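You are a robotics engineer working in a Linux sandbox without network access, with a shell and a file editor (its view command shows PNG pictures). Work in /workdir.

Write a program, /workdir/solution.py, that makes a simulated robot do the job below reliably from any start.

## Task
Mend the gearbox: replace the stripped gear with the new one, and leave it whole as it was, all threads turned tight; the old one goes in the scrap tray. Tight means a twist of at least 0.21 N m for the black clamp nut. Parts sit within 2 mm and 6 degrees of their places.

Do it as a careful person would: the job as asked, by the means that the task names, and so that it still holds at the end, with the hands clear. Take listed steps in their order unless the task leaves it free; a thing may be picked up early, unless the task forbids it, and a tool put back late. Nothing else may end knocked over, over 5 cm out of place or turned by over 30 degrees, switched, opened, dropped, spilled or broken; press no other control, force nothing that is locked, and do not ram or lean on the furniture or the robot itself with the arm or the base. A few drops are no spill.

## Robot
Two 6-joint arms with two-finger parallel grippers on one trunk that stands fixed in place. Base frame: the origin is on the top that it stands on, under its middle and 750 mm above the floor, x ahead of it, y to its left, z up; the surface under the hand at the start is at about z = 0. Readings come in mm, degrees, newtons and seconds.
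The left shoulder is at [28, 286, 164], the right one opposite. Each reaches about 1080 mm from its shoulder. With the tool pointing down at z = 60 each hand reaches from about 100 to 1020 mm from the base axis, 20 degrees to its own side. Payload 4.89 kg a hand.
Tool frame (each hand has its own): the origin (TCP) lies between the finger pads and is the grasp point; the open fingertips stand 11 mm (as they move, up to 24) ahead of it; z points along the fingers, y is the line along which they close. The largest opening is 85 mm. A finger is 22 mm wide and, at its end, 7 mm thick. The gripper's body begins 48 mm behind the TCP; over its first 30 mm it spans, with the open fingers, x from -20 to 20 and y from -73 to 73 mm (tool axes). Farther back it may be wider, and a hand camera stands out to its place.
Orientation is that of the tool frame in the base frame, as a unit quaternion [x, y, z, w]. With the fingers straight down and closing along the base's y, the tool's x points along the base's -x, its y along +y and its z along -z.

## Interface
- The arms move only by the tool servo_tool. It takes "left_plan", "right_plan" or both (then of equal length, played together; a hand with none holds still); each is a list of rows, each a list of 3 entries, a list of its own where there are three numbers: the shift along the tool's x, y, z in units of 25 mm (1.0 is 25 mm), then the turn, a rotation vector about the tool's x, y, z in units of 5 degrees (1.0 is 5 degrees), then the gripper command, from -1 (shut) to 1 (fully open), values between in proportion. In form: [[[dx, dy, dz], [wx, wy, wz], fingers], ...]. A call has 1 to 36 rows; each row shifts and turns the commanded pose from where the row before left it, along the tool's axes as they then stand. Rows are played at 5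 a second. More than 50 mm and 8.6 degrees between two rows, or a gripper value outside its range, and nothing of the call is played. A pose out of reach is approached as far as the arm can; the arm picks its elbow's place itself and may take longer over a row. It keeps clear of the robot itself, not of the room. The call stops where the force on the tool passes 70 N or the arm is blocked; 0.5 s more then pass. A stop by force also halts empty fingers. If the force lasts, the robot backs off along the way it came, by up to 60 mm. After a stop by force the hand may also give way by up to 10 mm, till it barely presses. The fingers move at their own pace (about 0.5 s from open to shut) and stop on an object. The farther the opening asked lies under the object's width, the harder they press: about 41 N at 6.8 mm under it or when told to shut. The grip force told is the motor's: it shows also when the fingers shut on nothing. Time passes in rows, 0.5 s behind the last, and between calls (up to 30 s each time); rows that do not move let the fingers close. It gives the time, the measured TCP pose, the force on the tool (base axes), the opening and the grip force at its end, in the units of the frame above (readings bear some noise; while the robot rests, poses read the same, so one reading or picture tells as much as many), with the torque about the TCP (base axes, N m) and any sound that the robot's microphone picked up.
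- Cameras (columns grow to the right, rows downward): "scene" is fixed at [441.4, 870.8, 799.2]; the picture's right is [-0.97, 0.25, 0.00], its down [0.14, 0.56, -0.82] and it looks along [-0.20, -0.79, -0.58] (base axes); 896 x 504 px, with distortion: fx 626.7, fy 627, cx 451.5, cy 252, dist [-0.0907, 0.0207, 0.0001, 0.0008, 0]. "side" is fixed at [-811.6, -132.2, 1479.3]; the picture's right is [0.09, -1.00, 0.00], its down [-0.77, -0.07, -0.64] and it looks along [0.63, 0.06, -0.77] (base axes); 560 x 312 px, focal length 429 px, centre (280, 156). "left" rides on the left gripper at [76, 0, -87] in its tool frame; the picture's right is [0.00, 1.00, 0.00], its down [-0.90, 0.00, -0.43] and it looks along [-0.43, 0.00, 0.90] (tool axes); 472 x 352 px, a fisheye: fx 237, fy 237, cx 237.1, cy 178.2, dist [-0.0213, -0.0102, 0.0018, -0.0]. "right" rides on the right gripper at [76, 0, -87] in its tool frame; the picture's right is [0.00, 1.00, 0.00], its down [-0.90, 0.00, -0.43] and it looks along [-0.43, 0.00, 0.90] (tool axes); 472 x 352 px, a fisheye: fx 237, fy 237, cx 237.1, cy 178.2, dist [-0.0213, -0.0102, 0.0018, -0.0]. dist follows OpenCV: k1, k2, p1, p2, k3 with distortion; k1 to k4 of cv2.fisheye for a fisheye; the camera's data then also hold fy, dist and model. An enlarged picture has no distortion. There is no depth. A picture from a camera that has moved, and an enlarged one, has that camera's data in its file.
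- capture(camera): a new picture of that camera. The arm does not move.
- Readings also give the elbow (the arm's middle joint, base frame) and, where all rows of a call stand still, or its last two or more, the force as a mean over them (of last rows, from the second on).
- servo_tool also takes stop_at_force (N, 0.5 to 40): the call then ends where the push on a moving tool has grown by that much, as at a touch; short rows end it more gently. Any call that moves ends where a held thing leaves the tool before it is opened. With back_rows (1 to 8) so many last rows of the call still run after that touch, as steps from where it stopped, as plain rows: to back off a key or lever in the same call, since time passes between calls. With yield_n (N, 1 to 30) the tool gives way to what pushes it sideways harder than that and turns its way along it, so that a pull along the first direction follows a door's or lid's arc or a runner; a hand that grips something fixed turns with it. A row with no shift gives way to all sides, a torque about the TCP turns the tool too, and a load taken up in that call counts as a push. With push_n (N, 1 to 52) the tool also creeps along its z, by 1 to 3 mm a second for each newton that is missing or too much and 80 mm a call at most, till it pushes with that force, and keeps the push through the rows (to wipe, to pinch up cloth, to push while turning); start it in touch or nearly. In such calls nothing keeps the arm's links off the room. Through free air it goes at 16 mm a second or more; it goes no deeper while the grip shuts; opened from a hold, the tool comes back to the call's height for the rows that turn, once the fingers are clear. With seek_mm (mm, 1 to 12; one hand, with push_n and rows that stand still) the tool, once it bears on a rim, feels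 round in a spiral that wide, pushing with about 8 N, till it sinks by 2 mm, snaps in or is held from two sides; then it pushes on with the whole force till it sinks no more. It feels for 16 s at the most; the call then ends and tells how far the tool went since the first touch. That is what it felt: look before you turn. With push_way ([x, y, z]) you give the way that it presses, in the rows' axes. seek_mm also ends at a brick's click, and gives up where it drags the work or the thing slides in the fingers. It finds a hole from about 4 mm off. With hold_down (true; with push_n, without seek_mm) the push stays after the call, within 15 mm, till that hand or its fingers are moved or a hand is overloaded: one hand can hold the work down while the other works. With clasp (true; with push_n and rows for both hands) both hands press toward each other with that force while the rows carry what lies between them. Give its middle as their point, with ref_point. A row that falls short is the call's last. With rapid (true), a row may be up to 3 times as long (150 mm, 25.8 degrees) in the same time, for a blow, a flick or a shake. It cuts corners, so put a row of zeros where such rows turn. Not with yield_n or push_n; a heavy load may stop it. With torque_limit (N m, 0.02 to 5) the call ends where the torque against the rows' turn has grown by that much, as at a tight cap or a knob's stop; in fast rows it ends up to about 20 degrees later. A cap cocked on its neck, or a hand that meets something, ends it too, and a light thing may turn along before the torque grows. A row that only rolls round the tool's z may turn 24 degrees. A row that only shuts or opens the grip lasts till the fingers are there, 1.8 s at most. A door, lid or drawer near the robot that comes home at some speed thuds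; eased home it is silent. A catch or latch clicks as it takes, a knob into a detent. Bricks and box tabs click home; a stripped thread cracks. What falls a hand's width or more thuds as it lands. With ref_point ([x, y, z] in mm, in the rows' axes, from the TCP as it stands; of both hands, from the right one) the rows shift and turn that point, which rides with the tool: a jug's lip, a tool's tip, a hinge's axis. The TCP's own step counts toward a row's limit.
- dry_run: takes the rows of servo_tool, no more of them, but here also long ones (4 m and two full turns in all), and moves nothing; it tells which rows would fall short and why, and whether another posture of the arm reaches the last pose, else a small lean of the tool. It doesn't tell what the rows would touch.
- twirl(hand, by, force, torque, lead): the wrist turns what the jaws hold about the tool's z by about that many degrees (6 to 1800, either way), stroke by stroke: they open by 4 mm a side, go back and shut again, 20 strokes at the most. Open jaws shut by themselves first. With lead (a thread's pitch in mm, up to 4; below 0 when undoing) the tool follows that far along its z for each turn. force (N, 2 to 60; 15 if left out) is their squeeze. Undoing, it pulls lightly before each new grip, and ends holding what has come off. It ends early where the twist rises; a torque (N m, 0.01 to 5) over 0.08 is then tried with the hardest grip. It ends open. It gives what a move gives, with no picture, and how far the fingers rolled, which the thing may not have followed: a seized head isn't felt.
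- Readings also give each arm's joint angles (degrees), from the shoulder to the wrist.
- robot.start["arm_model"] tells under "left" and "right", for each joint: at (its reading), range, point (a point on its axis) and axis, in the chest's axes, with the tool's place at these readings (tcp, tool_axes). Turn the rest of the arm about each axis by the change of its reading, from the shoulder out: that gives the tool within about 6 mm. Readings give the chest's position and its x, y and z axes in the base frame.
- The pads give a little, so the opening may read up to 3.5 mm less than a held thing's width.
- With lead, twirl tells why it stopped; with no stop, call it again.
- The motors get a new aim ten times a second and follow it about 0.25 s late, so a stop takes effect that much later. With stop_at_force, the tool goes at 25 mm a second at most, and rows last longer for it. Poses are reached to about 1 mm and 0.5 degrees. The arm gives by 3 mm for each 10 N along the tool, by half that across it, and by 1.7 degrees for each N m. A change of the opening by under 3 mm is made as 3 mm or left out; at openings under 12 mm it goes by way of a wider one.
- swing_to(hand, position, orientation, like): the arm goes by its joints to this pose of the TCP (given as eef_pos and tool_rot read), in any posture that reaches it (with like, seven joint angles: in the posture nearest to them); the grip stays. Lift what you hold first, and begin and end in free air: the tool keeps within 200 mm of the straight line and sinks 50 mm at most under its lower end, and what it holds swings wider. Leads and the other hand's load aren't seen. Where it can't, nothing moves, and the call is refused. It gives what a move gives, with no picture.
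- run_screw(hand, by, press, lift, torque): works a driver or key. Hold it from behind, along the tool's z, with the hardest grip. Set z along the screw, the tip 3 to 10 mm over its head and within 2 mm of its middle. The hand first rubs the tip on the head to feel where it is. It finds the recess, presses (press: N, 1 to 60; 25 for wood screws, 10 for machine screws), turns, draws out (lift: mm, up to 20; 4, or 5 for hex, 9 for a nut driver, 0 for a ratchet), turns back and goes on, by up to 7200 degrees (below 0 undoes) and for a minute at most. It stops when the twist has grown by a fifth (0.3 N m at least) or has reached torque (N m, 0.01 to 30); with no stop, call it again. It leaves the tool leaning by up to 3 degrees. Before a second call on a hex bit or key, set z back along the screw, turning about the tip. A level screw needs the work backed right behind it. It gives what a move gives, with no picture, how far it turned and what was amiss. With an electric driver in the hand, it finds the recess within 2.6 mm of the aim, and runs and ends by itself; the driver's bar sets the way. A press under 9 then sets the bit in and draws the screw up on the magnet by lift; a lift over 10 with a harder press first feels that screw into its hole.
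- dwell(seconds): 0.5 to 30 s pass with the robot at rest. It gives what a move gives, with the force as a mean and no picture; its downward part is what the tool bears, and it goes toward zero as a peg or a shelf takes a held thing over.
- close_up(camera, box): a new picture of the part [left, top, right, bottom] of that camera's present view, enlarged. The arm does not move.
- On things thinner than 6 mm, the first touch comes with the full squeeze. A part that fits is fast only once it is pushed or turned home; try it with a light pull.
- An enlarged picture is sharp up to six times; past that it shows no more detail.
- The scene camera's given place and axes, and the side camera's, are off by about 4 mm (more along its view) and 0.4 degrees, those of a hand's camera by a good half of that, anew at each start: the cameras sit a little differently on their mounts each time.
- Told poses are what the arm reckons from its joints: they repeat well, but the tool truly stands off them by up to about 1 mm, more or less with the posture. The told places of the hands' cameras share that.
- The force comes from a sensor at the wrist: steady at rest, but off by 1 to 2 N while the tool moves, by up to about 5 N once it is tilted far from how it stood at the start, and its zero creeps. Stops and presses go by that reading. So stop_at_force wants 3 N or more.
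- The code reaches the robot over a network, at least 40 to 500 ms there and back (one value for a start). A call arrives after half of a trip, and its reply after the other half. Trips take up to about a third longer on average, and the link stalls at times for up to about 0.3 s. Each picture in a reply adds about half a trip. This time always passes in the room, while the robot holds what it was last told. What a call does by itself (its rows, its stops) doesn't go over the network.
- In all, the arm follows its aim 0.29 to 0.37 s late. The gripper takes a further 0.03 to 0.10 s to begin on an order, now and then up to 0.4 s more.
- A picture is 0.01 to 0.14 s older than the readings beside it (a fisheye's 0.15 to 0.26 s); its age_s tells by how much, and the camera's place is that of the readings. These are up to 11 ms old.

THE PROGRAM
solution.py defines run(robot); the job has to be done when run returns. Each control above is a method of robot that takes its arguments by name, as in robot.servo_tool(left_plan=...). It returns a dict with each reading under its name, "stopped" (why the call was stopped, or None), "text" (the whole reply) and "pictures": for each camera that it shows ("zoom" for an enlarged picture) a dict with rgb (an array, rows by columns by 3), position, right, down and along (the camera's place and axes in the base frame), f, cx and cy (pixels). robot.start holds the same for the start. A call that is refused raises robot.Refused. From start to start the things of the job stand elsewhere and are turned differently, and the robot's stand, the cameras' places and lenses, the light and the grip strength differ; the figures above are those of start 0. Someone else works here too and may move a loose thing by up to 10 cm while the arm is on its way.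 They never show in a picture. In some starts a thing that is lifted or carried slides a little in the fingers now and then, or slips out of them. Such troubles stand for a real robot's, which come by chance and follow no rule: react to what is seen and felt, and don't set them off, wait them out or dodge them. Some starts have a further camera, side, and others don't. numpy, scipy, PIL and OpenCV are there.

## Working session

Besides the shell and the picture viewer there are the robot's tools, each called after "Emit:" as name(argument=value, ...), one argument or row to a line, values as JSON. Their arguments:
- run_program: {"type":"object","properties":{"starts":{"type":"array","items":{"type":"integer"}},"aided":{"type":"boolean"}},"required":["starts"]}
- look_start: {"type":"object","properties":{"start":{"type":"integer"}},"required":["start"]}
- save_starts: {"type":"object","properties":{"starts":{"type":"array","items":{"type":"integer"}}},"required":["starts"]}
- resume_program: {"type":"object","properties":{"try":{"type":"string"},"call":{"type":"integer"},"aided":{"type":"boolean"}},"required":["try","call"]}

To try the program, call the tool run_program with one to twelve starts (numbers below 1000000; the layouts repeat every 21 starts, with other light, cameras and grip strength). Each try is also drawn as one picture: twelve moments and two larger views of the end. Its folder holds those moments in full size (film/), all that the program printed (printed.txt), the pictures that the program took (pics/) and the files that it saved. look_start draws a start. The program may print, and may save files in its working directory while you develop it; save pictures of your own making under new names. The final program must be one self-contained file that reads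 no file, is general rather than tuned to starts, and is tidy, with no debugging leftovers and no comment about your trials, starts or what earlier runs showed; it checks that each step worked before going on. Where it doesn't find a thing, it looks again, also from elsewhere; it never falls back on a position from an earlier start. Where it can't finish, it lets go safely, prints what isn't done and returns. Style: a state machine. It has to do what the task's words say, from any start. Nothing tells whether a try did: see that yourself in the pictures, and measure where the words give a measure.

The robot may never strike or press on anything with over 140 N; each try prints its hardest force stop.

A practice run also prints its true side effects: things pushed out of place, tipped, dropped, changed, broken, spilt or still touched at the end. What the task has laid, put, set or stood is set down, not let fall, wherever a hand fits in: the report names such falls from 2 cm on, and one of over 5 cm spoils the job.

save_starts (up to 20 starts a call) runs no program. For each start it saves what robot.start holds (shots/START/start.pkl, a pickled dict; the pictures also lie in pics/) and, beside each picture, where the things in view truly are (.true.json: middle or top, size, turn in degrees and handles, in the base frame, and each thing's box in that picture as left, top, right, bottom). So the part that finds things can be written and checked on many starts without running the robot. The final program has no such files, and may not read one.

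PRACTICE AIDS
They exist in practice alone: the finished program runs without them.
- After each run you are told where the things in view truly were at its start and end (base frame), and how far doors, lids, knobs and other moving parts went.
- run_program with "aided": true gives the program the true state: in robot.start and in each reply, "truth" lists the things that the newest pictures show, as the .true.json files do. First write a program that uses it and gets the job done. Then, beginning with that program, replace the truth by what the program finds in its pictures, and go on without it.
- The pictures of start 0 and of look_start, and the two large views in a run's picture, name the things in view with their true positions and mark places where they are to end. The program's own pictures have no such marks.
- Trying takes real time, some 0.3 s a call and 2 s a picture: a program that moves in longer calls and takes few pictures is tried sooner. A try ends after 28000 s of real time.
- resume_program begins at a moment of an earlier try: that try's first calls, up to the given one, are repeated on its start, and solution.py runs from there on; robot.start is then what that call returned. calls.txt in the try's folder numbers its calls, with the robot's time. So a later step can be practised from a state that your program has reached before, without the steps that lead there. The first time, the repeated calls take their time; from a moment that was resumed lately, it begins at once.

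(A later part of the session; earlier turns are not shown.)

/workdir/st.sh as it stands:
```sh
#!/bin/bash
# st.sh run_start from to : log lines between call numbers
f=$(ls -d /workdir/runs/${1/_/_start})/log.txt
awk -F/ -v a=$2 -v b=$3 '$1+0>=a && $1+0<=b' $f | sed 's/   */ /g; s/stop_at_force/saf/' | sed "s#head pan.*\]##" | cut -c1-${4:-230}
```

```bash
cd /workdir && ./st.sh 028_247 325 420 250
```

```text
325/653 r 5 (191.4 68.6 151.2) q68 F (-0.2 -0.4 -0.5) T0.00 op 29.5 40.8
326/653 loc v65 n153 share 0.22 (188.9 68.6 112.6) y51.5 t0.2 d (-2.1 -0.3 -0.2) 0.0
326/653 loc v65 n153 share 0.17 (196.5 67.5 115.4) y51.5 t0.7 d (5.5 -1.4 2.6) -0.0
326/653 loc v65 n153 share 0.25 (190.3 68.8 108.4) y51.5 t1.8 d (-0.6 -0.1 -1.4) 0.0
326/653 loc v65 n153 share 0.52 (188.4 69.0 106.4) y51.9 t9.8 d (-2.5 0.1 -0.4) 0.4
326/653 loc v65 n153 share 0.52 (188.6 69.0 106.2) y51.9 t9.9 d (-2.4 0.1 2.4) 0.4
326/653 sight_load 9.9 hold (2.8 -0.3 45.0) (188.6 69.0 106.2) y51.9 t9.9 err (0.8 -0.4 -2.0) y0 truetilt 11
326/653 STATE aim clamp nut case right cpu224
328/654 r 3 (186.7 69.9 151.3) q73 F (-0.6 -0.5 -0.3) T0.02 op 29.5 40.9
329/654 loc v66 n153 share 0.52 (191.4 68.8 106.7) y51.5 t0.1 d (-0.3 -0.2 0.2) -0.0
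329/654 loc v66 n153 share 0.53 (191.2 68.6 106.7) y51.5 t0.3 d (-0.4 -0.3 0.2) -0.0
329/654 loc v66 n153 share 0.34 (192.9 68.9 105.1) y51.5 t2.4 d (1.2 -0.1 1.6) 0.0
329/654 loc v66 n153 share 0.37 (195.3 68.6 103.1) y51.5 t1.3 d (3.6 -0.4 2.6) 0.0
329/654 loc v66 n153 share 0.36 (197.0 68.1 101.8) y51.5 t0.3 d (5.3 -0.9 4.3) -0.0
329/654 sight_load 0.2 hold (3.0 -0.6 44.8) (191.4 68.8 106.7) y51.5 t0.1 err (1.3 -1.2 -1.3) y0 truetilt 1
330/654 loc v67 n540 share 0.51 (196.1 53.4 0.0) y-68.4 t0.0 d (-1.0 -0.3 0.0) -0.0
330/654 loc v67 n96 share 0.75 (175.5 105.5 54.2) y-68.5 t0.0 d (-0.1 0.1 0.0) -0.1
330/654 loc v67 n96 share 0.75 (175.5 105.5 54.2) y-68.5 t0.0 d (-0.1 0.1 0.0) -0.2
330/654 loc v67 n354 share 0.51 (189.9 68.8 54.3) y111.6 t0.0 d (-0.3 0.4 0.0) -0.1
330/654 loc v67 n354 share 0.51 (189.9 68.8 54.3) y111.6 t0.0 d (-0.3 0.4 0.0) -0.1
330/654 loc v67 n375 share 0.63 (207.7 23.6 65.0) y21.8 t0.0 d (-0.3 0.1 0.0) -0.0
330/654 loc v67 n375 share 0.63 (207.7 23.6 65.0) y21.8 t0.0 d (-0.3 0.1 0.0) -0.0
330/654 sight_case None (195.9 53.5 0.0) y-68.5 t0.0 err (-1.1 -0.5 -7.0) y-0 truetilt 0
331/657 r 2 (185.8 69.3 151.4) q73 F (-0.8 -0.5 -0.7) T0.03 op 29.5 40.5
331/657 STATE seat clamp nut case right cpu225
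332/659 r 5 {'saf': 6} (185.6 70.0 135.9) q73 F (-0.8 -0.6 -0.5) T0.03 op 29.5 41.4
333/660 r 3 (185.6 70.0 136.8) q73 F (-1.1 -0.4 -0.8) T0.02 op 29.5 40.6
334/661 r 3 (185.5 68.8 136.3) q73 F (-1.1 -0.7 -0.6) T0.02 op 29.5 40.7
335/663 r 3 (185.8 69.9 136.4) q73 F (-1.0 -0.5 -0.8) T0.02 op 29.5 40.6
336/664 r 3 (185.9 70.0 136.2) q73 F (-0.1 -0.7 -0.3) T0.00 op 29.5 40.7
337/665 r 3 (185.3 69.5 136.7) q73 F (-0.7 -0.8 -0.5) T0.02 op 29.5 40.8
337/665 settle (-0.21 -0.01 0.06) (-0.12 -0.11 -0.00)
338/667 r 12 {'saf': 5} (186.5 69.4 129.4) q73 F (1.5 2.5 -0.4) T0.02 op 29.5 40.8 stopped in row 6 (right hand): touch
338/667 sink height 4.8
338/667 STATE catch_thread clamp nut case right cpu225
339/668 r 5 {'saf': 3} (186.5 69.4 129.4) q73 F (-0.3 -0.5 -0.4) T0.01 op 29.5 41.2 stopped in row 2 (right hand): touch
340/669 r 1 (186.5 69.5 129.4) q73 F (1.9 -3.5 2.3) T-0.02 op 29.5 40.1
340/669 STATE run_down clamp nut case right cpu225
341/670 r 3 {'torque_limit': 0.12} (185.2 69.6 128.7) q68 F (-1.2 -0.3 -1.0) T0.02 op 29.9 40.5 stopped in row 2 (right hand): the torque grew by the amount asked; the commanded pose is now the measured one
341/670 STATE tighten clamp nut case right cpu225
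342/671 r 1 (186.5 69.5 129.6) q69 F (-1.2 -0.5 0.0) T0.01 op 37.4 0.2
343/672 r 5 (186.5 69.4 129.4) q-47 F (-0.3 -0.1 -0.3) T0.00 op 38.2 0.2
343/672 PRINT tighten: row 1 steps farther than a row can; nothing moved
343/672 STATE recover clamp nut case right cpu226
344/674 r 1 (186.4 69.4 129.4) q-47 F (-0.5 -0.2 -0.2) T0.01 op 50.8 0.1
345/676 r 6 {'saf': 5} (186.0 69.2 151.8) q-47 F (-0.1 -0.3 0.1) T0.01 op 50.8 0.1
346/677 r 1 (186.0 69.3 151.8) q-47 F (-0.4 -0.2 0.2) T0.01 op 85.0 0.1
346/677 STATE approach clamp nut case right cpu226
346/677 plan right lean 0 w 30 (190.1 68.4 118.5) y-68.5 t180.0 taker None
348/679 r 3 (189.7 68.8 152.7) q-51 F (-0.5 0.1 0.2) T-0.01 op 85.0 0.1
349/679 loc v68 n693 share 0.40 (195.6 53.6 0.0) y-68.6 t0.0 d (-0.3 0.1 0.0) -0.1
349/679 loc v68 n96 share 0.26 (175.2 105.9 54.2) y-68.2 t0.0 d (0.0 0.1 0.0) 0.4
349/679 loc v68 n96 share 0.26 (175.2 105.9 54.2) y-68.1 t0.0 d (0.1 0.1 0.0) 0.6
349/679 loc v68 n354 share 0.73 (189.5 68.8 54.3) y111.6 t0.0 d (-0.2 0.2 0.0) 0.1
349/679 loc v68 n354 share 0.73 (189.5 68.8 54.3) y111.6 t0.0 d (-0.2 0.2 0.0) 0.1
349/679 loc v68 n375 share 0.79 (207.2 23.8 65.0) y21.8 t0.0 d (-0.2 -0.0 0.0) 0.2
349/679 loc v68 n375 share 0.79 (207.2 23.8 65.0) y21.8 t0.0 d (-0.2 -0.0 0.0) 0.2
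349/679 sight_case None (195.5 53.7 0.0) y-68.7 t0.0 err (-0.5 -0.3 -7.0) y-1 truetilt 0
350/679 loc v69 n153 share 0.31 (189.0 72.0 80.0) y51.3 t0.0 d (-0.6 3.4 0.0) -0.0
350/679 PRINT approach: the clamp nut is not where it was expected
350/679 STATE recover clamp nut case right cpu228
351/682 r 1 (189.8 68.7 152.7) q-51 F (-0.8 0.0 0.1) T0.00 op 85.0 0.1
351/682 STATE search clamp nut case right cpu228
353/684 r 6 (266.6 20.6 337.8) q-109 F (-1.3 1.2 -0.5) T-0.03 op 85.0 0.1
356/687 l 10 (464.5 541.4 646.6) q-0 F (-0.2 -0.6 -0.1) T-0.01 op 85.0 0.1
358/692 r 23 (109.5 112.6 338.6) q108 F (-0.1 -0.7 -0.3) T0.02 op 85.0 0.1
361/695 r 12 (180.6 54.5 352.3) q0 F (-1.8 0.0 -0.3) T-0.01 op 85.0 0.1
362/695 sightings clamp nut v72 | 0.65 (189.8 69.5 86.8) y-68.4 t3.4 err (-0.1 -0.3 0.7) y-0 truetilt 0 | 0.37 (207.0 25.7 111.9) y-3.2 t174.2 err (17.4 -42.1 -0.1) y-0 truetilt 0
364/728 r 12 (109.5 113.0 386.5) q108 F (-0.1 -0.9 -0.6) T0.03 op 85.0 0.0
367/733 r 18 (474.2 -400.2 649.0) q-1 F (-1.0 0.1 -0.3) T-0.01 op 85.0 0.0
369/739 l 27 (281.8 68.4 385.0) q-147 F (-0.2 -1.5 -0.7) T-0.05 op 85.0 0.0
372/745 l 25 (481.4 395.7 647.5) q-0 F (-0.1 -0.3 -0.3) T-0.01 op 85.0 0.1
374/749 r 15 (188.0 52.7 399.7) q-31 F (-0.5 0.1 -0.2) T-0.01 op 85.0 0.1
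375/749 sightings clamp nut v75 | 0.59 (189.7 69.1 85.5) y-69.4 t1.9 err (0.0 -0.2 -0.5) y0 truetilt 0 | 0.11 (202.6 90.7 113.6) y-26.0 t86.8 err (6.5 10.2 15.4) y0 truetilt 0
375/749 sort_in clamp nut askew (189.7 69.1 85.5) y-69.4 t1.9 err (0.0 -0.2 -0.5) y0 truetilt 0
375/749 STATE approach clamp nut table right cpu307
375/749 plan right lean 0 w 30 (190.6 68.2 124.0) y-129.4 t178.1 taker None
377/781 r 7 (190.3 68.0 151.9) q9 F (-0.6 0.4 0.2) T0.00 op 85.0 0.0
377/781 STATE take clamp nut table right cpu309
377/781 plan right lean 0 w 30 (190.6 68.2 124.0) y-129.4 t178.1 taker None
378/783 r 2 (190.5 68.1 143.8) q9 F (-0.3 0.1 -0.1) T-0.02 op 42.5 0.1
379/784 r 3 (190.9 67.7 142.6) q8 F (-0.3 0.4 -0.2) T-0.01 op 42.5 0.0
379/784 settle (-0.22 -0.06 -0.36) (-0.08 0.08 0.00)
380/786 r 5 {'saf': 6} (190.4 68.3 124.4) q8 F (-0.3 0.0 0.3) T-0.02 op 42.5 0.0
381/788 r 1 (190.8 68.1 124.5) q8 F (-0.3 0.3 0.1) T0.00 op 29.5 40.2
381/788 STATE unscrew clamp nut table right cpu310
382/790 r 8 (191.2 68.0 125.1) q-167 F (1.8 -1.3 0.1) T-0.02 op 29.5 40.6
383/792 r 5 {'saf': 3} (190.9 68.3 127.7) q-167 F (-0.9 0.1 -0.3) T-0.02 op 29.5 41.1
383/792 STATE lift clamp nut table right cpu310
384/794 r 6 {'saf': 5} (190.8 68.4 152.6) q-167 F (-0.8 0.2 -0.4) T-0.03 op 29.5 40.9
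384/794 STATE set_down clamp nut table right cpu310
386/796 l 3 (404.3 375.1 648.1) q-0 F (0.6 -0.3 -0.6) T0.02 op 85.0 0.0
388/799 r 12 (290.1 179.7 152.4) q-79 F (-0.8 -0.4 -0.3) T-0.02 op 29.5 40.7
389/799 loc v76 n153 share 0.41 (289.2 180.0 113.1) y15.6 t0.4 d (-1.0 0.3 -0.2) -0.0
389/799 loc v76 n153 share 0.41 (288.9 181.0 112.3) y15.6 t2.1 d (-1.2 1.3 -1.1) -0.0
389/799 loc v76 n153 share 0.41 (288.9 181.0 112.3) y15.6 t2.1 d (-1.3 1.3 1.9) -0.0
389/799 loc v76 n153 share 0.28 (290.9 179.3 113.7) y15.7 t5.6 d (0.7 -0.4 6.3) 0.1
389/799 loc v76 n153 share 0.25 (285.3 184.2 106.8) y15.6 t2.1 d (-4.9 4.5 2.4) -0.0
389/799 sight_load 0.2 hold (-0.9 0.5 39.3) (289.2 180.0 113.1) y15.6 t0.4 err (-1.9 -0.1 -0.9) y-0 truetilt 2
390/805 r 22 {'saf': 5} (290.4 179.9 49.2) q-79 F (-0.9 -0.1 -0.3) T0.00 op 29.5 40.8
391/807 r 11 {'saf': 4} (290.9 180.1 38.4) q-79 F (-1.1 -0.3 0.7) T-0.02 op 29.5 40.3 stopped in row 8 (right hand): touch
391/807 STATE release clamp nut table right cpu311
392/808 r 1 (290.9 180.1 38.3) q-79 F (-0.8 -0.2 0.3) T-0.01 op 41.8 0.1
393/810 r 5 (290.6 180.1 151.7) q-79 F (-0.8 0.0 -0.5) T-0.02 op 41.8 0.0
394/811 r 1 (290.6 180.2 151.6) q-79 F (-0.4 -0.3 -0.7) T-0.02 op 85.3 0.2
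395/811 loc v77 n153 share 0.54 (290.7 180.0 0.0) y15.6 t0.0 d (0.7 -0.0 0.0) 0.0
395/811 sight clamp nut None (290.7 180.0 0.0) y15.6 t0.0 err (-0.3 -1.0 0.0) y0 truetilt 0
395/811 STATE approach clamp nut case right cpu311
395/811 plan right lean 0 w 30 (290.7 180.0 38.5) y-44.4 t180.0 taker None
397/813 r 2 (290.6 180.3 151.7) q-78 F (-0.3 0.2 -0.3) T-0.03 op 85.3 0.2
398/813 loc v78 n153 share 0.57 (290.4 180.0 0.0) y15.6 t0.0 d (-0.2 0.0 0.0) 0.0
398/813 sight clamp nut None (290.4 180.0 0.0) y15.6 t0.0 err (-0.6 -1.0 0.0) y-0 truetilt 0
398/813 STATE take clamp nut case right cpu312
398/813 plan right lean 0 w 30 (290.4 180.0 38.5) y-44.4 t180.0 taker None
399/816 r 5 (289.7 180.4 57.7) q-78 F (-1.3 -0.6 -0.5) T-0.01 op 42.5 0.1
400/816 loc v79 n153 share 0.42 (290.7 180.1 0.0) y15.6 t0.0 d (0.3 0.1 0.0) 0.0
400/816 sight clamp nut None (290.7 180.1 0.0) y15.6 t0.0 err (-0.3 -0.9 0.0) y0 truetilt 0
401/817 r 3 (290.6 180.3 57.5) q-78 F (-1.4 -0.7 -0.2) T-0.02 op 42.5 0.1
401/817 settle (-0.13 0.20 0.02) (0.26 0.02 0.17)
402/819 r 5 {'saf': 6} (290.8 180.1 38.5) q-78 F (-0.9 -0.3 -0.2) T-0.01 op 42.5 0.0
403/820 r 1 (290.8 180.1 38.6) q-78 F (-0.4 -0.1 -0.1) T-0.01 op 29.5 41.0
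403/820 STATE lift clamp nut case right cpu313
404/822 r 6 (290.7 180.6 151.9) q-78 F (-0.8 0.2 -0.5) T-0.01 op 29.5 40.7
404/822 STATE aim clamp nut case right cpu313
406/824 r 5 (189.6 69.0 151.9) q-81 F (-0.3 0.4 -0.6) T-0.01 op 29.5 40.6
407/824 loc v80 n153 share 0.54 (189.0 68.9 112.8) y21.3 t0.4 d (-0.5 -0.4 -0.5) 0.0
407/824 loc v80 n153 share 0.56 (188.5 69.1 112.3) y21.3 t0.9 d (-1.0 -0.2 -1.0) 0.0
407/824 loc v80 n153 share 0.56 (188.5 69.2 112.2) y21.3 t0.9 d (-1.0 -0.1 1.9) 0.0
407/824 loc v80 n153 share 0.23 (188.4 69.9 110.7) y21.3 t2.6 d (-1.1 0.6 3.3) 0.0
407/824 loc v80 n153 share 0.20 (186.2 71.3 105.4) y21.3 t0.5 d (-3.3 2.0 1.1) -0.0
407/824 sight_load 0.1 hold (-0.1 0.6 39.1) (189.0 68.9 112.8) y21.3 t0.4 err (-0.9 -0.2 -0.2) y-0 truetilt 0
408/824 loc v81 n540 share 0.49 (195.8 53.6 0.0) y-68.6 t0.0 d (0.4 -0.1 0.0) 0.1
408/824 loc v81 n96 share 0.69 (175.6 105.5 54.2) y-68.4 t0.0 d (0.2 -0.2 0.0) -0.2
408/824 loc v81 n96 share 0.66 (176.2 106.2 54.2) y-72.8 t0.0 d (0.8 0.5 0.0) -4.5
408/824 loc v81 n354 share 0.60 (189.9 68.7 54.3) y111.6 t0.0 d (-0.0 0.2 0.0) 0.0
408/824 loc v81 n354 share 0.60 (189.9 68.7 54.3) y111.6 t0.0 d (-0.0 0.2 0.0) 0.0
408/824 loc v81 n375 share 0.77 (207.5 23.7 65.0) y21.8 t0.0 d (-0.1 0.0 0.0) -0.0
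408/824 loc v81 n375 share 0.77 (207.5 23.7 65.0) y21.8 t0.0 d (-0.1 0.0 0.0) -0.0
408/824 sight_case None (195.8 53.6 0.0) y-68.6 t0.0 err (-0.2 -0.4 -7.0) y-1 truetilt 0
409/826 r 2 (190.4 69.7 151.8) q-81 F (-0.3 0.4 -0.1) T0.00 op 29.5 41.1
409/826 STATE seat clamp nut case right cpu314
410/828 r 6 {'saf': 6} (190.2 69.7 130.6) q-81 F (-0.7 -0.1 0.3) T-0.01 op 29.5 40.7
411/829 r 3 (190.2 68.9 131.5) q-81 F (-0.7 0.6 -0.5) T-0.02 op 29.5 41.0
411/829 settle (-0.14 0.10 0.39) (0.12 0.20 0.12)
412/831 r 12 {'saf': 5} (189.9 68.9 124.6) q-81 F (-0.5 0.4 0.7) T0.00 op 29.5 40.7 stopped in row 5 (right hand): touch
412/831 sink height 5.5
412/831 STATE catch_thread clamp nut case right cpu314
413/832 r 5 {'saf': 3} (190.0 69.0 124.8) q-81 F (-0.2 0.1 0.2) T-0.02 op 29.5 41.0 stopped in row 4 (right hand): touch
414/833 r 1 (189.9 68.9 124.6) q-81 F (-0.7 -0.5 3.0) T-0.01 op 29.5 41.3
414/833 STATE run_down clamp nut case right cpu314
415/836 r 11 {'torque_limit': 0.12} (190.2 68.5 124.1) q167 F (-1.9 -3.9 3.9) T0.02 op 29.5 41.2
416/838 r 1 (190.2 68.5 124.0) q167 F (0.0 -0.8 0.2) T-0.01 op 38.5 0.1
417/841 r 15 (190.3 69.0 122.6) q-167 F (-0.6 0.2 -0.3) T-0.02 op 38.5 0.1
417/841 settle (0.10 0.50 -0.98) (0.07 0.41 -0.02)
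418/842 r 1 (190.3 68.9 122.8) q-167 F (-0.1 -0.3 0.8) T0.01 op 29.5 41.1
419/846 r 15 {'torque_limit': 0.12} (190.2 69.0 121.7) q167 F (0.6 -1.5 2.7) T0.01 op 29.5 40.6
420/847 r 1 (190.4 69.2 121.0) q167 F (-0.6 -0.1 0.5) T-0.01 op 38.5 0.0
```

```bash
cd /workdir && cat src/d_things.py src/a_geometry.py
```

```text
# ---------------------------------------------------------------------------------------------- things

@dataclass(eq=False)
class Thing:
    """Something on the table. Its box is centred `middle` along x; discs (radius, z) hide what lies behind."""
    name: str
    size: tuple
    outline: np.ndarray = None
    discs: tuple = ()
    period: float = 360.0
    middle: float = 0.0
    pose: np.ndarray = None

    def distance(self, points):
        """How far points lie outside the box; below zero inside."""
        local = carried(inverse(self.pose @ shift(self.middle, 0, self.size[2] / 2)), points)
        beyond = np.abs(local) - np.array(self.size) / 2
        return length(np.maximum(beyond, 0)) + np.minimum(beyond.max(-1), 0)

    def level_distance(self, points):
        return self.distance(np.asarray(points) * [1, 1, 0] + (self.pose[2, 3] + self.size[2] / 2) * UP)

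    def balls(self):
        """Balls that fill the footprint, in the thing's own frame."""
        long, wide = (np.linspace(10 - span / 2, span / 2 - 10, int(span / 20) + 1) for span in self.size[:2])
        return np.array([[self.middle + x, y, 10, 10] for x in long for y in wide])


@dataclass(eq=False)
class Grasp:
    """The tool's pose in a part's frame, and how wide the part is between the fingers."""
    tool: np.ndarray
    width: float
    lean: float


@dataclass(eq=False)
class Part(Thing):
    """A part of the gearbox. The fingers take it where it is `width` across, their tips `bite` over its foot.

    Its place is "case", "table", "scrap" or "hand" when all is well, and "lost" or "askew" when not.
    """
    rims: np.ndarray = None
    underside: np.ndarray = None
    seat: tuple = (0, 0, 0)
    width: float = 0.0
    bite: float = 0.0
    foot_width: float = 0.0
    most_lean: int = 15
    stand_off: float = 60.0
    least_likeness: float = 0.36
    grasp_yaws: tuple = tuple(range(0, 360, 30))
    seat_yaws: tuple = (0, 90, 180, 270)
    place: str = "case"
    relays: int = 0

    @property
    def toothed(self):
        return 0 < self.period < 360

    @property
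    def all_round(self):
        return np.vstack([self.outline, self.underside])

    def centre(self, pose):
        return carried(pose, self.size[2] / 2 * UP)

    def screens(self, pose):
        return [(pose @ shift(z=z), radius) for radius, z in self.discs]

    def grasp(self, yaw, lean=0.0):
        """The more the fingers lean, the nearer to their lower corners they take the part."""
        aside = lean / 5
        tips = (self.bite + (11 - abs(aside)) * np.sin(np.radians(abs(lean)))) * UP
        return Grasp(pointing_down(tips, yaw, lean) @ shift(aside, 0, -fingertip(self.width)), self.width, lean)

    def foot_grasp(self, yaw, lean):
        tips = (5 * np.sin(np.radians(abs(lean))) - 9) * UP
        tool = turn(x=180) @ pointing_down(tips, yaw, lean) @ shift(z=-fingertip(self.foot_width))
        return Grasp(tool, self.foot_width, lean)

    def grasps(self, most_lean):
        """The grasps that come from above, as the part lies now."""
        ways = list(itertools.product(self.grasp_yaws, range(-most_lean, most_lean + 1, 15)))
        grasps = [self.grasp(yaw, lean) for yaw, lean in ways]
        grasps += [self.foot_grasp(yaw, lean) for yaw, lean in ways if self.foot_width]
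        return [grasp for grasp in grasps if tilt_of(self.pose @ grasp.tool) > 128]


def wheel_rims(count, top):
    return np.vstack([circle(count, 7), circle(12, top), from_beneath(circle(count, 1))])


def wheel_underside(count):
    lower, upper = (teeth(count, z, 180 / count) for z in (0, 8))
    return np.vstack([from_beneath(np.vstack([lower, circle(4.1, 0)])), from_beside(np.vstack([lower, upper]))])


def middle_gear(name, place):
    return Part(name, (60, 60, 20.2), np.vstack([teeth(28, 8, 180 / 28), teeth(12, 20.2), circle(4.1, 20.2)]),
                discs=((29, 0), (29, 8), (13, 20.2)), period=90, rims=wheel_rims(28, 20.2),
                underside=wheel_underside(28), seat=(-16, 0, 54.3),
                width=26.6, bite=10.8, foot_width=59.3, grasp_yaws=tuple(range(15, 360, 30)), place=place)


def output_gear():
    return Part("output gear", (76, 76, 33), np.vstack([teeth(36, 8, 5), circle(11.8, 32.5), circle(4.05, 33)]),
                discs=((37, 0), (37, 8), (12, 20), (11, 32.5)), period=10, rims=wheel_rims(36, 33),
                underside=wheel_underside(36), seat=(32, 0, 65),
                width=24, bite=13, foot_width=75.3)


def clear_cover():
    boss = np.vstack([circle(18.8, 15.55), circle(12.2, 16)])
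    outline = np.vstack([rectangle(156, 92, 3.7, -32, spacing=4), boss, circle(3.45, 4, -48)])
    ring = from_beneath(np.vstack([circle(18.8, 0), circle(12.2, 0)]))
    underside = np.vstack([from_beneath(rectangle(156, 92, 0.3, -32, spacing=4)), ring])
    return Part("cover", (156, 92, 16), outline, discs=((18.5, 4), (18.5, 15.55)), middle=-32,
                rims=np.vstack([boss, from_beside(circle(19, 4)), ring]), underside=underside, seat=(32, 0, 76),
                width=38, bite=6, least_likeness=0.52, seat_yaws=(0,))


def clamp_nut():
    top, bottom, foot = circle(14.75, 25), circle(14.85, 14.8), circle(7.3, 0)
    outline = np.vstack([top, from_beside(bottom), circle(3.25, 26)])
    rims = np.vstack([from_beside(foot), from_beneath(np.vstack([circle(14.6, 14.2), foot, circle(4, 0)]))])
    underside = np.vstack([rims, from_beside(circle(14.6, 25.8)), flanks(7.3, 1, 13), flanks(14.9, 15, 25)])
    return Part("clamp nut", (30, 30, 26), outline, discs=((7, 0), (7, 7), (14.5, 14.8), (14.5, 25)), period=0,
                rims=np.vstack([outline, rims, from_beside(top)]), underside=underside, seat=(-16, 0, 80),
                width=30, bite=15, foot_width=15, most_lean=0, stand_off=0, seat_yaws=tuple(range(0, 360, 30)))


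class Bench:
    """The things of the job and where they are."""
    TRAY_FLOOR, CASE_FLOOR = 4.0, 54.0

    def __init__(self):
        shafts = np.vstack([circle(3.0, 67.2, -56), circle(2.0, 86.7, -16), circle(3.05, 90.1, 32), circle(9, 65, 32)])
        self.case = Thing("gearbox", (170, 104, 76), np.vstack([shafts, rectangle(147.8, 84.5, 76, corner=6)]))
        self.shafts = Thing("shafts", (56, 8, 92), shafts, middle=8)
        self.scrap = Thing("scrap tray", (150, 130, 51), rectangle(149, 129, 24))
        self.spares = Thing("spares tray", (150, 130, 41), rectangle(149, 129, 14))
        self.pinion = Part("pinion", (27, 27, 10), teeth(12, 10), ((13, 10),), period=30, seat=(-56, 0, 54.2))
        self.old = middle_gear("stripped gear", "case")
        self.new = middle_gear("new gear", "lost")
        self.output, self.cover, self.nut = output_gear(), clear_cover(), clamp_nut()
        self.parts = [self.pinion, self.old, self.new, self.output, self.cover, self.nut]
        self.case.pose = np.eye(4)
        for part in self.inside():
            part.pose = shift(*part.seat)

    def inside(self):
        return [part for part in self.parts if part.place == "case"]

    def standing(self):
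        """The things whose places are known and that no hand holds."""
        parts = [part for part in self.parts if part.place not in ("hand", "lost")]
        return [self.case, self.shafts, self.scrap, self.spares, *parts]

    def move_case(self, pose):
        for part in self.inside():
            part.pose = pose @ inverse(self.case.pose) @ part.pose
        self.case.pose = self.shafts.pose = pose

    def case_outline(self, with_gears=True):
        parts = [placed(inverse(self.case.pose) @ part.pose, part.outline) for part in self.inside()
                 if with_gears or not part.toothed]
        return np.vstack([self.case.outline, *parts])

    def case_sketch(self):
        """The gearbox as it looks from too far to make out teeth."""
        rounds = [circle(radius, part.seat[2] + z, part.seat[0]) for part in self.inside()
                  for radius, z in part.discs if z > 7]
        return np.vstack([rectangle(155, 91, 77, spacing=4), *rounds])

    def screens(self):
        return [screen for part in self.inside() for screen in part.screens(part.pose)]

    def clutter(self, part):
        """Points on all that the fingers may meet around a part."""
        floor = self.nut.seat[2] if self.cover.place == "case" else self.CASE_FLOOR
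        sheets = [grid(part.pose[:3, 3] * [1, 1, 0], 70, 5), carried(self.case.pose, grid(floor * UP, (75, 45), 5))]
        return np.vstack([sheet.reshape(-1, 3) for sheet in sheets]
                         + [carried(thing.pose, thing.outline[:, 0]) for thing in self.standing() if thing is not part])

    def is_seated(self, part):
        off = inverse(self.case.pose @ shift(*part.seat)) @ part.pose
        return length(off[:3, 3]) < 1.6 and tilt_of(off) < 4 and (part is not self.cover or abs(yaw_of(off)) < 2.5)

    def sort_in(self, part):
        """Works out the place of a part that was found again, and levels its pose where it stands flat."""
        x, y, z = part.pose[:3, 3]
        if self.is_seated(part):
            part.place, z = "case", part.seat[2]
        elif tilt_of(part.pose) * part.size[0] < 150 and z < self.TRAY_FLOOR + 2:
            in_scrap = part is self.old and self.scrap.level_distance([x, y, z]) < -10
            sheets = [self.scrap, self.spares] + [self.cover] * (self.cover.place == "table")
            z = self.TRAY_FLOOR * any(sheet.level_distance([x, y, z]) < 0 for sheet in sheets)
            part.place = "scrap" if in_scrap else "table"
        else:
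            part.place = "askew"
            return
        part.pose = upright([x, y, z], yaw_of(part.pose))

    def seats(self, part):
        """The poses in which a part sits in the case, a gear in mesh with the one that drives it."""
        phase = 0.0
        if part in (self.new, self.output):
            driver, count = (self.pinion, 28) if part is self.new else (self.new, 36)
            phase = -wrap(yaw_of(driver.pose) - yaw_of(self.case.pose), 30) * 12 / count
        return [self.case.pose @ upright(part.seat, phase + yaw) for yaw in part.seat_yaws]


def table_in(view):
    """Marks the bare table in a picture from high above: the largest smooth area of one tint near the stand."""
    def slope(image):
        return np.hypot(cv2.Sobel(image, -1, 1, 0), cv2.Sobel(image, -1, 0, 1)) / 8

    def largest(mask):
        labels = ndimage.label(ndimage.binary_opening(mask, iterations=3))[0]
        near = view.sample(np.pad(labels[1:-1, 1:-1], 1).astype(np.float32), grid([150, 0, 0], (170, 700), 10))
        return labels == 1 + np.bincount(near.astype(int).ravel(), minlength=2)[1:].argmax()

    tone = cv2.GaussianBlur(view.tone, (0, 0), 0.9)
    light = tone.mean(2)
    tint = cv2.GaussianBlur(tone - light[..., None], (0, 0), 1.0)
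    grain = np.maximum(140 / np.exp(light), 1)
    table = largest((np.hypot(slope(light), 3 * length(slope(tint)) / grain) < 0.028) & (view.rgb.max(2) > 25))
    table &= (length(tint - np.median(tint[table], 0)) < 0.13) & (light > np.median(light[table]) - 0.75)
    holes = ndimage.label(~largest(table))[0]
    return (holes == 0) | (np.bincount(holes.ravel())[holes] < 100)


class Room:
    """Where the table is bare and where the air above it is free. What has not been seen free counts as taken."""
    CELL, TALLEST, BEHIND_STAND, SHOULDER_ROOM, WALLS = 10.0, 280.0, -80.0, -120.0, (-190.0, 650.0)

    def __init__(self):
        self.floor = grid([170, 0, 0], (580, 1000), self.CELL)
        self.cells = self.floor[:, :, None] + np.arange(0, self.TALLEST + 100, self.CELL)[:, None] * UP
        self.seen_free = self.cells[..., 2] > self.TALLEST
        self.steepest = np.full(self.floor.shape[:2], np.inf)
        self.open_above = np.zeros(self.floor.shape[:2], bool)
        self.update([])

    def add(self, view):
        table = np.pad(table_in(view)[1:-1, 1:-1], 1).astype(np.float32)
        free = view.sample(table, self.cells.reshape(len(self.cells), -1, 3)).reshape(self.seen_free.shape) > 0.5
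        self.seen_free |= free
        slant = np.where(view.sees(self.floor), length((self.floor - view.eye)[..., :2]) / view.eye[2], np.inf)
        self.open_above = np.where(slant < self.steepest, free[..., 0], self.open_above)
        self.steepest = np.minimum(slant, self.steepest)

    def update(self, known):
        """Works out the distances to all that is neither free nor one of the known things."""
        harmless = np.any([self.open_above] + [thing.level_distance(self.floor) < 30 for thing in known], 0)
        taken = ~self.seen_free & ~harmless[..., None]
        edt = ndimage.distance_transform_edt
        self.distances = self.CELL * np.where(taken, 0.5 - edt(taken), edt(~taken) - 0.5)
        self.bare = self.CELL * (edt(self.seen_free[..., 0] & ~taken.any(2)) - 0.5)
        self.back, self.open_behind = self._back_limits()

    def _back_limits(self):
        """How far back the arms can go, and how far they may safely.

        A stand at the table's edge has the open room behind it. Where the table goes on, unseen things may stand on
        it, and a wall may close it off.
        """
        x, widths = self.floor[:, 0, 0], (self.bare > 0).sum(1)
        edge = x[(x < 0) & (widths <= 0.36 * widths[np.abs(x) < 45].max())].max(initial=x[0]) + self.CELL
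        return (edge, self.SHOULDER_ROOM) if edge < self.BEHIND_STAND else (self.WALLS[0], self.WALLS[0])

    def _look_up(self, table, points):
        index = np.moveaxis((points - self.floor[0, 0]) / self.CELL, -1, 0)[:table.ndim]
        return ndimage.map_coordinates(table, index, order=1, mode="nearest")

    def gaps(self, balls):
        return np.minimum(self._look_up(self.distances, balls[..., :3]), self.WALLS[1] - balls[..., 0]) - balls[..., 3]

    def bare_radius(self, points):
        return self._look_up(self.bare, points)


"""Mends the gearbox: takes it apart, swaps the stripped gear for the new one and builds it up again.

Lengths are in mm and angles in degrees. Poses are 4 x 4 matrices in the base frame unless their name says
otherwise; a part's own frame has its origin where its axis meets its underside.
"""
import copy
import itertools
from dataclasses import dataclass

import cv2
import numpy as np
from scipy import fft, ndimage
from scipy.spatial.transform import Rotation

UP = np.array([0.0, 0.0, 1.0])


# ---------------------------------------------------------------------------------------------- geometry

def shift(x=0.0, y=0.0, z=0.0):
    pose = np.eye(4)
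    pose[:3, 3] = x, y, z
    return pose


def turn(x=0.0, y=0.0, z=0.0):
    pose = np.eye(4)
    pose[:3, :3] = cv2.Rodrigues(np.radians(np.array([x, y, z], float)))[0]
    return pose


def tipping(start, end):
    """The least turn that takes one direction to another."""
    across = np.cross(start, end) + [1e-8, 0, 0]
    return turn(*unit(across) * np.degrees(np.arctan2(length(across), start @ end)))


def upright(point, yaw=0.0):
    return shift(*point) @ turn(z=yaw)


def inverse(pose):
    return np.linalg.inv(pose)


def carried(pose, points):
    return np.asarray(points, float) @ pose[:3, :3].T + pose[:3, 3]


def turn_of(pose):
    return Rotation.from_matrix(pose[:3, :3]).as_rotvec(degrees=True)


def bearing(vector):
    return float(np.degrees(np.arctan2(vector[1], vector[0])))


def heading(angle):
    angle = np.radians(angle)
    return np.stack([np.cos(angle), np.sin(angle), np.zeros_like(angle)], -1)


def yaw_of(pose):
    return bearing(pose[:3, 0])


def tilt_of(pose):
    return float(np.degrees(np.arccos(np.clip(pose[2, 2], -1, 1))))


def wrap(angle, period=360.0):
    return (angle + period / 2) % period - period / 2


def length(vector):
    return np.linalg.norm(vector, axis=-1)


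def unit(vector):
    return vector / np.maximum(length(vector), 1e-9)[..., None]


def apart(a, b):
    """The level distance between two poses."""
    return float(length(a[:2, 3] - b[:2, 3]))
```

```bash
cd /workdir && cat src/h_eyes.py
```

```text
# ---------------------------------------------------------------------------------------------- finding things

ON_SHAFT, LEVEL = (0.5, 0.5, 0, 0, 0, 2), (2, 2, 0, 0, 0, 2)
IN_FINGERS, ANYHOW = (1, 1, 0.5, 0.5, 0.5, 2), (4, 4, 4, 15, 15, 3)
SURE = 0.33


def sweep(span, outline, step):
    """Turns that cover a span finely enough for a search with this step."""
    count = int(np.radians(span) * length(outline[:, 0, :2]).max() / (1.6 * step)) + 1
    count = 7 * (count // 7 + 1) if count > 3 else count
    return (np.arange(count) - (count - 1) / 2) * span / count


def locate(view, outline, guess, half, span, leeway=LEVEL):
    """Finds an outline within `half` of a guess and within a span of turns; gives how well it agrees, and its pose."""
    step = max(0.45, 1.1 / view.scale(guess[:3, 3]), half / 150, span * length(outline[:, 0]).max() / 24000)
    pose = search([view], outline, guess, half, step, sweep(span, outline, step))[0][1]
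    pose = fit([view], outline, pose, leeway)
    return agreement(view, outline, pose), pose


def best_of(results):
    return max(results, key=lambda result: result[0])


def locate_in_depth(view, outline, guess, half, span):
    """Like locate, for a camera whose place along its view is not well known."""
    step = length(view.eye - carried(guess, outline[:, 0].mean(0))) / 70
    heights = np.linspace(-12, 12, int(24 / step) + 2)
    return best_of(locate(view, outline, raised(guess, z), half, span, (2, 2, step, 0, 0, 2)) for z in heights)


def polish(views, part, pose):
    """Fits a part to several views; gives the weight of the evidence, the agreement and the pose."""
    outline = part.all_round
    for reach, reaches in ((4, (1.5, 1.5, 1) if part.toothed else (4, 3, 2)), (2, (1, 1, 0.7, 0.5))):
        pose, agreeing = triangulate(screened(views, part.screens(pose)), outline, pose, reach)
        pose = fit(screened(agreeing, part.screens(pose)), outline, pose, ANYHOW, reaches)
    views = screened(agreeing, part.screens(pose))
    shares = np.array([agreement(view, outline, pose) for view in views])
    return shares @ np.sqrt([len(visible(view, outline, pose)) for view in views]), shares.mean(), pose


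def refine(views, part, guess):
    """Like polish, from a rough pose whose turn about the part's axis is not known."""
    pose = guess if part.toothed else fit(views, part.rims, guess, ANYHOW, (3, 2, 2))
    if part.period:
        squareness = [view.sees(pose[:3, 3]) * abs(unit(view.eye - pose[:3, 3]) @ pose[:3, 2]) for view in views]
        view = views[np.argmax(squareness)]
        pose = locate(view, part.all_round, pose, 4, part.period, ANYHOW)[1]
    return polish(views, part, pose)


def lookalikes(part, pose):
    """Poses that are easily taken for this one: turned over about its widest face, or tipped another way."""
    face = max(part.discs)[1]
    axes = [pose[:3, 2], -pose[:3, 2], *directions(2 if part.period else 16)]
    return [shift(*carried(pose, face * UP)) @ tipping(UP, axis) @ shift(z=-z) for axis in axes for z in (0, face)]


def likely_poses(views, part, expected, centre, half, step):
    """Tries an expected pose and those that a hunt through a box yields, then the lookalikes of the best."""
    found = [polish(views, part, expected)]
    guesses = hunt(views, part.rims, part.toothed, centre, half, step)
    for count in (3, 1, 0):
        found = sorted(found + [refine(views, part, guess) for guess in guesses], key=lambda entry: -entry[0])
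        guesses = [guess for _, _, pose in found[:count] for guess in lookalikes(part, pose)]
    return found


def red_area(view, points):
    """Marks the red points of a grid; a dull red, as of a reflection, does not count."""
    r, g, b = np.moveaxis(view.sample(view.tone, points), -1, 0)
    red = (r - g > 0.45) & (g - b < 0.3 * (r - g)) & view.sees(points)
    return red & (r - g > 0.6 * np.median((r - g)[red])) if red.any() else red


def red_tray(views, centre, half):
    """The pose of the largest red area, if a gear fits into it."""
    points = grid([*centre[:2], 10], half, 3)
    red = ndimage.binary_fill_holes(np.any([red_area(view, points) for view in views], 0))
    depth = 3 * ndimage.distance_transform_edt(red)
    if depth.max() < 45:
        return None
    areas = ndimage.label(depth > 30)[0]
    (x, y), (long, wide), angle = cv2.minAreaRect(points[areas == areas.flat[depth.argmax()], :2].astype(np.float32))
    return upright([x, y, 0], angle + 90 * (wide > long))


class Eyes:
    """Keeps the bench up to date from the hand cameras' pictures."""

    def __init__(self, bench, room, planner):
        self.bench, self.room, self.planner = bench, room, planner
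        self.overviews = []

    def overlook(self, hand):
        self.overviews.append(hand.look())
        self.room.add(self.overviews[-1])

    def guesses(self, thing):
        """The likeliest poses of the gearbox or of the spares tray in the overviews."""
        middle, half = shift(x=300), (300, 820)
        if thing is self.bench.case:
            found = search(self.overviews, self.bench.case_sketch(), middle, half, 3, np.arange(0, 360, 4), 3)
            return [pose for _, pose in found]

        def is_light(pose):
            points = grid(pose[:3, 3], 30, 10)
            return any(view.sample(view.tone, points).mean() > np.median(view.tone[table_in(view)])
                       for view in self.overviews if view.sees(points).all())

        outline = np.vstack([thing.outline, circle(29, 10)])
        found = search(self.overviews, outline, middle, half, 3, np.arange(0, 180, 3), 8)
        return sorted((pose for _, pose in found), key=lambda pose: not is_light(pose))

    def vantages(self, point, slant=0.0):
        """Takes a hand to look down on a point from high above, each time from another side."""
        views = list(itertools.product(range(0, 360, 30), (15, 0, -15)))
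        tools = np.array([pointing_down(point, yaw, lean) @ shift(14, 0, -300) for yaw, lean in views])
        leans, taken = np.array([0.6 * abs(15 - lean - slant) for _, lean in views]), []
        for _ in range(3):
            options = []
            for hand in self.planner.hands:
                costs = self.planner.costs(hand, tools[:, None], hand.tips(), travelling=True) + leans
                costs += self.planner.effort(hand, hand.aim, tools) + 4 * slant * (not hand.calibrated)
                costs += sum(60 * np.maximum(tools[:, :3, 0] @ side, 0) for side in taken)
                options.append((-costs.min(), hand, tools[costs.argmin()]))
            merit, hand, tool = best_of(options)
            if merit == -np.inf:
                return
            taken.append(tool[:3, 0])
            self.planner.make_way(hand, [tool])
            self.planner.travel(hand, tool)
            yield hand

    def find(self, thing, guess, tries=3):
        """Looks from high above for a thing that stands upright around a guessed pose. Tells whether it is there."""
        point = guess[:3, 3] + thing.size[2] / 2 * UP
        for hand in itertools.islice(self.vantages(point), tries):
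            if thing is self.bench.scrap:
                pose = red_tray([hand.look()], point, 240)
                if pose is not None:
                    thing.pose = pose
                    return True
                continue
            view = hand.look_at(point, 170)
            if thing is self.bench.case:
                found = search([view], self.bench.case_sketch(), guess, 130, 2, np.arange(0, 360, 3))[0][1]
                outline = self.bench.case_outline(with_gears=False)
            else:
                outline, step = thing.outline, 2.0 if thing is self.bench.cover else 0.8
                found = search([view], outline, guess, 135, step, sweep(thing.period, outline, step))[0][1]
            view = hand.look_at(carried(found, outline[:, 0].mean(0)), thing.size[0] / 2 + 15)
            share, pose = locate_in_depth(view, outline, found, 8, thing.period if thing.period < 360 else 8)
            pose = raised(pose, guess[2, 3] - pose[2, 3])
            if share > SURE and not self.is_another(thing, pose):
                self.note(thing, pose)
                return True
        return False

    def is_another(self, thing, pose):
        """Tells whether what was taken for a thing at this pose is one of the known parts."""
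        if thing not in self.bench.parts or thing is self.bench.cover:
            return False
        others = [part for part in self.bench.parts if part is not thing and part in self.bench.standing()]
        return any(length(part.centre(part.pose) - thing.centre(pose)) < 11 for part in others)

    def sightings(self, part, guess, centre, half, step):
        """Looks into a box from three sides. Gives the agreement and the pose of what may be the part, best first."""
        reach = min(1.2 * half[0] + part.size[0] / 2, 200)
        views = [hand.look_at(centre, reach) for hand in self.vantages(centre, slant=25)]
        distinct = []
        for _, share, pose in likely_poses(views, part, guess, centre, half, step) if views else []:
            possible = carried(pose, part.all_round[:, 0])[:, 2].min() > -5 and not self.is_another(part, pose)
            if possible and all(apart(pose, other) > 25 for _, other in distinct):
                distinct.append((share, pose))
        return distinct

    def seek(self, part, point):
        """Looks for a part that lies anyhow around a point, or has fallen onto its seat. Tells whether it is there."""
        seat = self.bench.seats(part)[0]
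        for _, guess in self.sightings(part, seat, np.array([*point[:2], 52]), (150, 150, 54), 3.0)[:3]:
            for share, pose in self.sightings(part, guess, part.centre(guess), (24, 24, 24), 1.5)[:1]:
                if share > part.least_likeness:
                    part.pose = pose
                    return True
        return False

    def note(self, thing, pose):
        if thing is self.bench.case:
            self.bench.move_case(pose)
        else:
            thing.pose = pose

    def calibrate(self, hand, thing):
        """Works out how the camera sits on its hand, from a thing seen at several angles of the wrist."""
        is_case = thing is self.bench.case
        outline = self.bench.case_outline(with_gears=False) if is_case else thing.outline
        home, views, poses = hand.aim, [], []
        low, high = self.planner.roll_range(hand, home)
        present = hand.posture().roll[0]
        middle = np.clip(present, low + 110, high - 110) if high - low > 220 else (low + high) / 2
        for roll in np.clip(middle + np.array([-110, 0, 110]) * (1 if present < middle else -1), low, high):
            hand.roll(roll - hand.posture().roll[0])
            hand.follow([hand.aim])
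            views.append(hand.look_at(carried(thing.pose, outline[:, 0].mean(0)), thing.size[0] / 2 + 12))
            share, pose = locate_in_depth(views[-1], outline, thing.pose, 14, thing.period if thing.period < 360 else 5)
            poses.append(pose)
            if share < 0.8 * SURE:
                raise Missing(thing)
        hand.roll(present - hand.posture().roll[0])
        hand.follow([home])
        terms = np.vstack([np.hstack([np.eye(3)[:, :2], -view.pose[:3, :3]]) for view in views])
        seen = np.concatenate([pose[:3, 3] - thing.pose[2, 3] * UP for pose in poses])
        solution, misfit = np.linalg.lstsq(terms, seen, rcond=None)[:2]
        if misfit.sum() > 6:
            raise Missing(thing)
        for view in views:
            view.pose = view.pose @ shift(*solution[2:])
        self.note(thing, upright([*solution[:2], thing.pose[2, 3]], yaw_of(poses[1])))
        for view in views:
            view.screens = self.bench.screens()
        if is_case:
            self.read_gears(views[1])
            outline = self.bench.case_outline()
        pose, error = fit(views, outline, thing.pose, LEVEL, mount_leeway=(1.5, 1.5, 1.5, 0.25, 0.25, 0.25))
        self.note(thing, pose)
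        hand.mount_error, hand.calibrated = hand.mount_error @ shift(*solution[2:]) @ error, True

    def read_gears(self, view):
        """Notes how the gears in the case are turned. One of them at least has to show on its shaft."""
        shares = []
        for part in self.bench.inside():
            if part.toothed:
                still, turned = (locate(view, part.outline, part.pose, 1.5, span, ON_SHAFT) for span in (0, part.period))
                share, pose = turned if turned[0] > still[0] + 0.05 else still
                shares.append(share)
                if share > 0.6 * SURE:
                    part.pose = upright(part.pose[:3, 3], yaw_of(pose))
        if max(shares) < SURE:
            raise Missing(self.bench.case)

    def sight_case(self, hand):
        """Measures the gearbox and the gears in it from close by."""
        bench, case = self.bench, self.bench.case
        view = hand.look_at(carried(case.pose, [-8, 0, 76]), 88)
        share, pose = locate(view, bench.case_outline(with_gears=False), case.pose, 14, 16)
        if share < 0.6 * SURE:
            raise Missing(case)
        bench.move_case(pose)
        view.screens += bench.screens()
        self.read_gears(view)
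        bench.move_case(fit([view], bench.case_outline(), case.pose, LEVEL))

    def sight(self, hand, part):
        """Measures a part that stands under the hand."""
        bench, inside = self.bench, part.place == "case"
        if not hand.calibrated:
            self.calibrate(hand, bench.case if inside else part)
        if inside:
            self.sight_case(hand)
        view = hand.look_at(carried(part.pose, [part.middle / 2, 0, part.size[2] / 2]), min(part.size[0] / 2 + 18, 85))
        view.screens = bench.screens()
        floors = (0, bench.TRAY_FLOOR) if part.toothed and not inside else (part.pose[2, 3],)
        share, pose = best_of(locate(view, part.outline, raised(part.pose, floor - part.pose[2, 3]), 3 if inside else 15,
                                     part.period if part.period < 360 else 8) for floor in floors)
        if share > SURE:
            part.pose = pose
        if share <= SURE or (inside and not bench.is_seated(part)):
            raise Missing(part)

    def sight_load(self, hand):
        """Measures how a part sits in the fingers, in which it may have slid or tipped. Gives the angle of tipping."""
        part, expected = hand.load, hand.tool @ hand.hold
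        view = hand.look_at(part.centre(expected), min(part.size[0] / 2 + 14, 80))
        view.screens = []
        outline = part.outline if hand.hold[2, 2] < -0.9 else part.all_round
        share, pose = locate(view, outline, expected, 4, min(part.period, 10), IN_FINGERS)
        found = [(SURE, expected), (share + 0.1 * (share > SURE), pose)]
        for angle in (0, 9, -9, 18, -18):
            tipped = hand.tool @ shift(z=18) @ turn(y=angle) @ shift(z=-18) @ hand.hold
            found += [locate(view, outline, tipped @ shift(z=-down), 8, min(part.period, 20), ANYHOW)
                      for down in np.arange(0, part.size[2] - part.bite, 3)]
            share, pose = best_of(found)
            if share > 1.4 * SURE:
                break
        hand.hold = inverse(hand.tool) @ pose
        return tilt_of(inverse(expected) @ pose)

    def sight_scrap_tray(self, hand, target):
        """Makes sure that the tray's floor reaches all round the place for the stripped gear."""
        view, points = hand.look(), grid(target[:3, 3], 110, 2)
        red, seen = red_area(view, points), view.sees(points)
        stray = ndimage.binary_opening(~ndimage.binary_fill_holes(red | ~seen), iterations=2)
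        near = length(points - target[:3, 3]) < 42
        if stray[near].any() or not red[near].any():
            raise Missing(self.bench.scrap)
```

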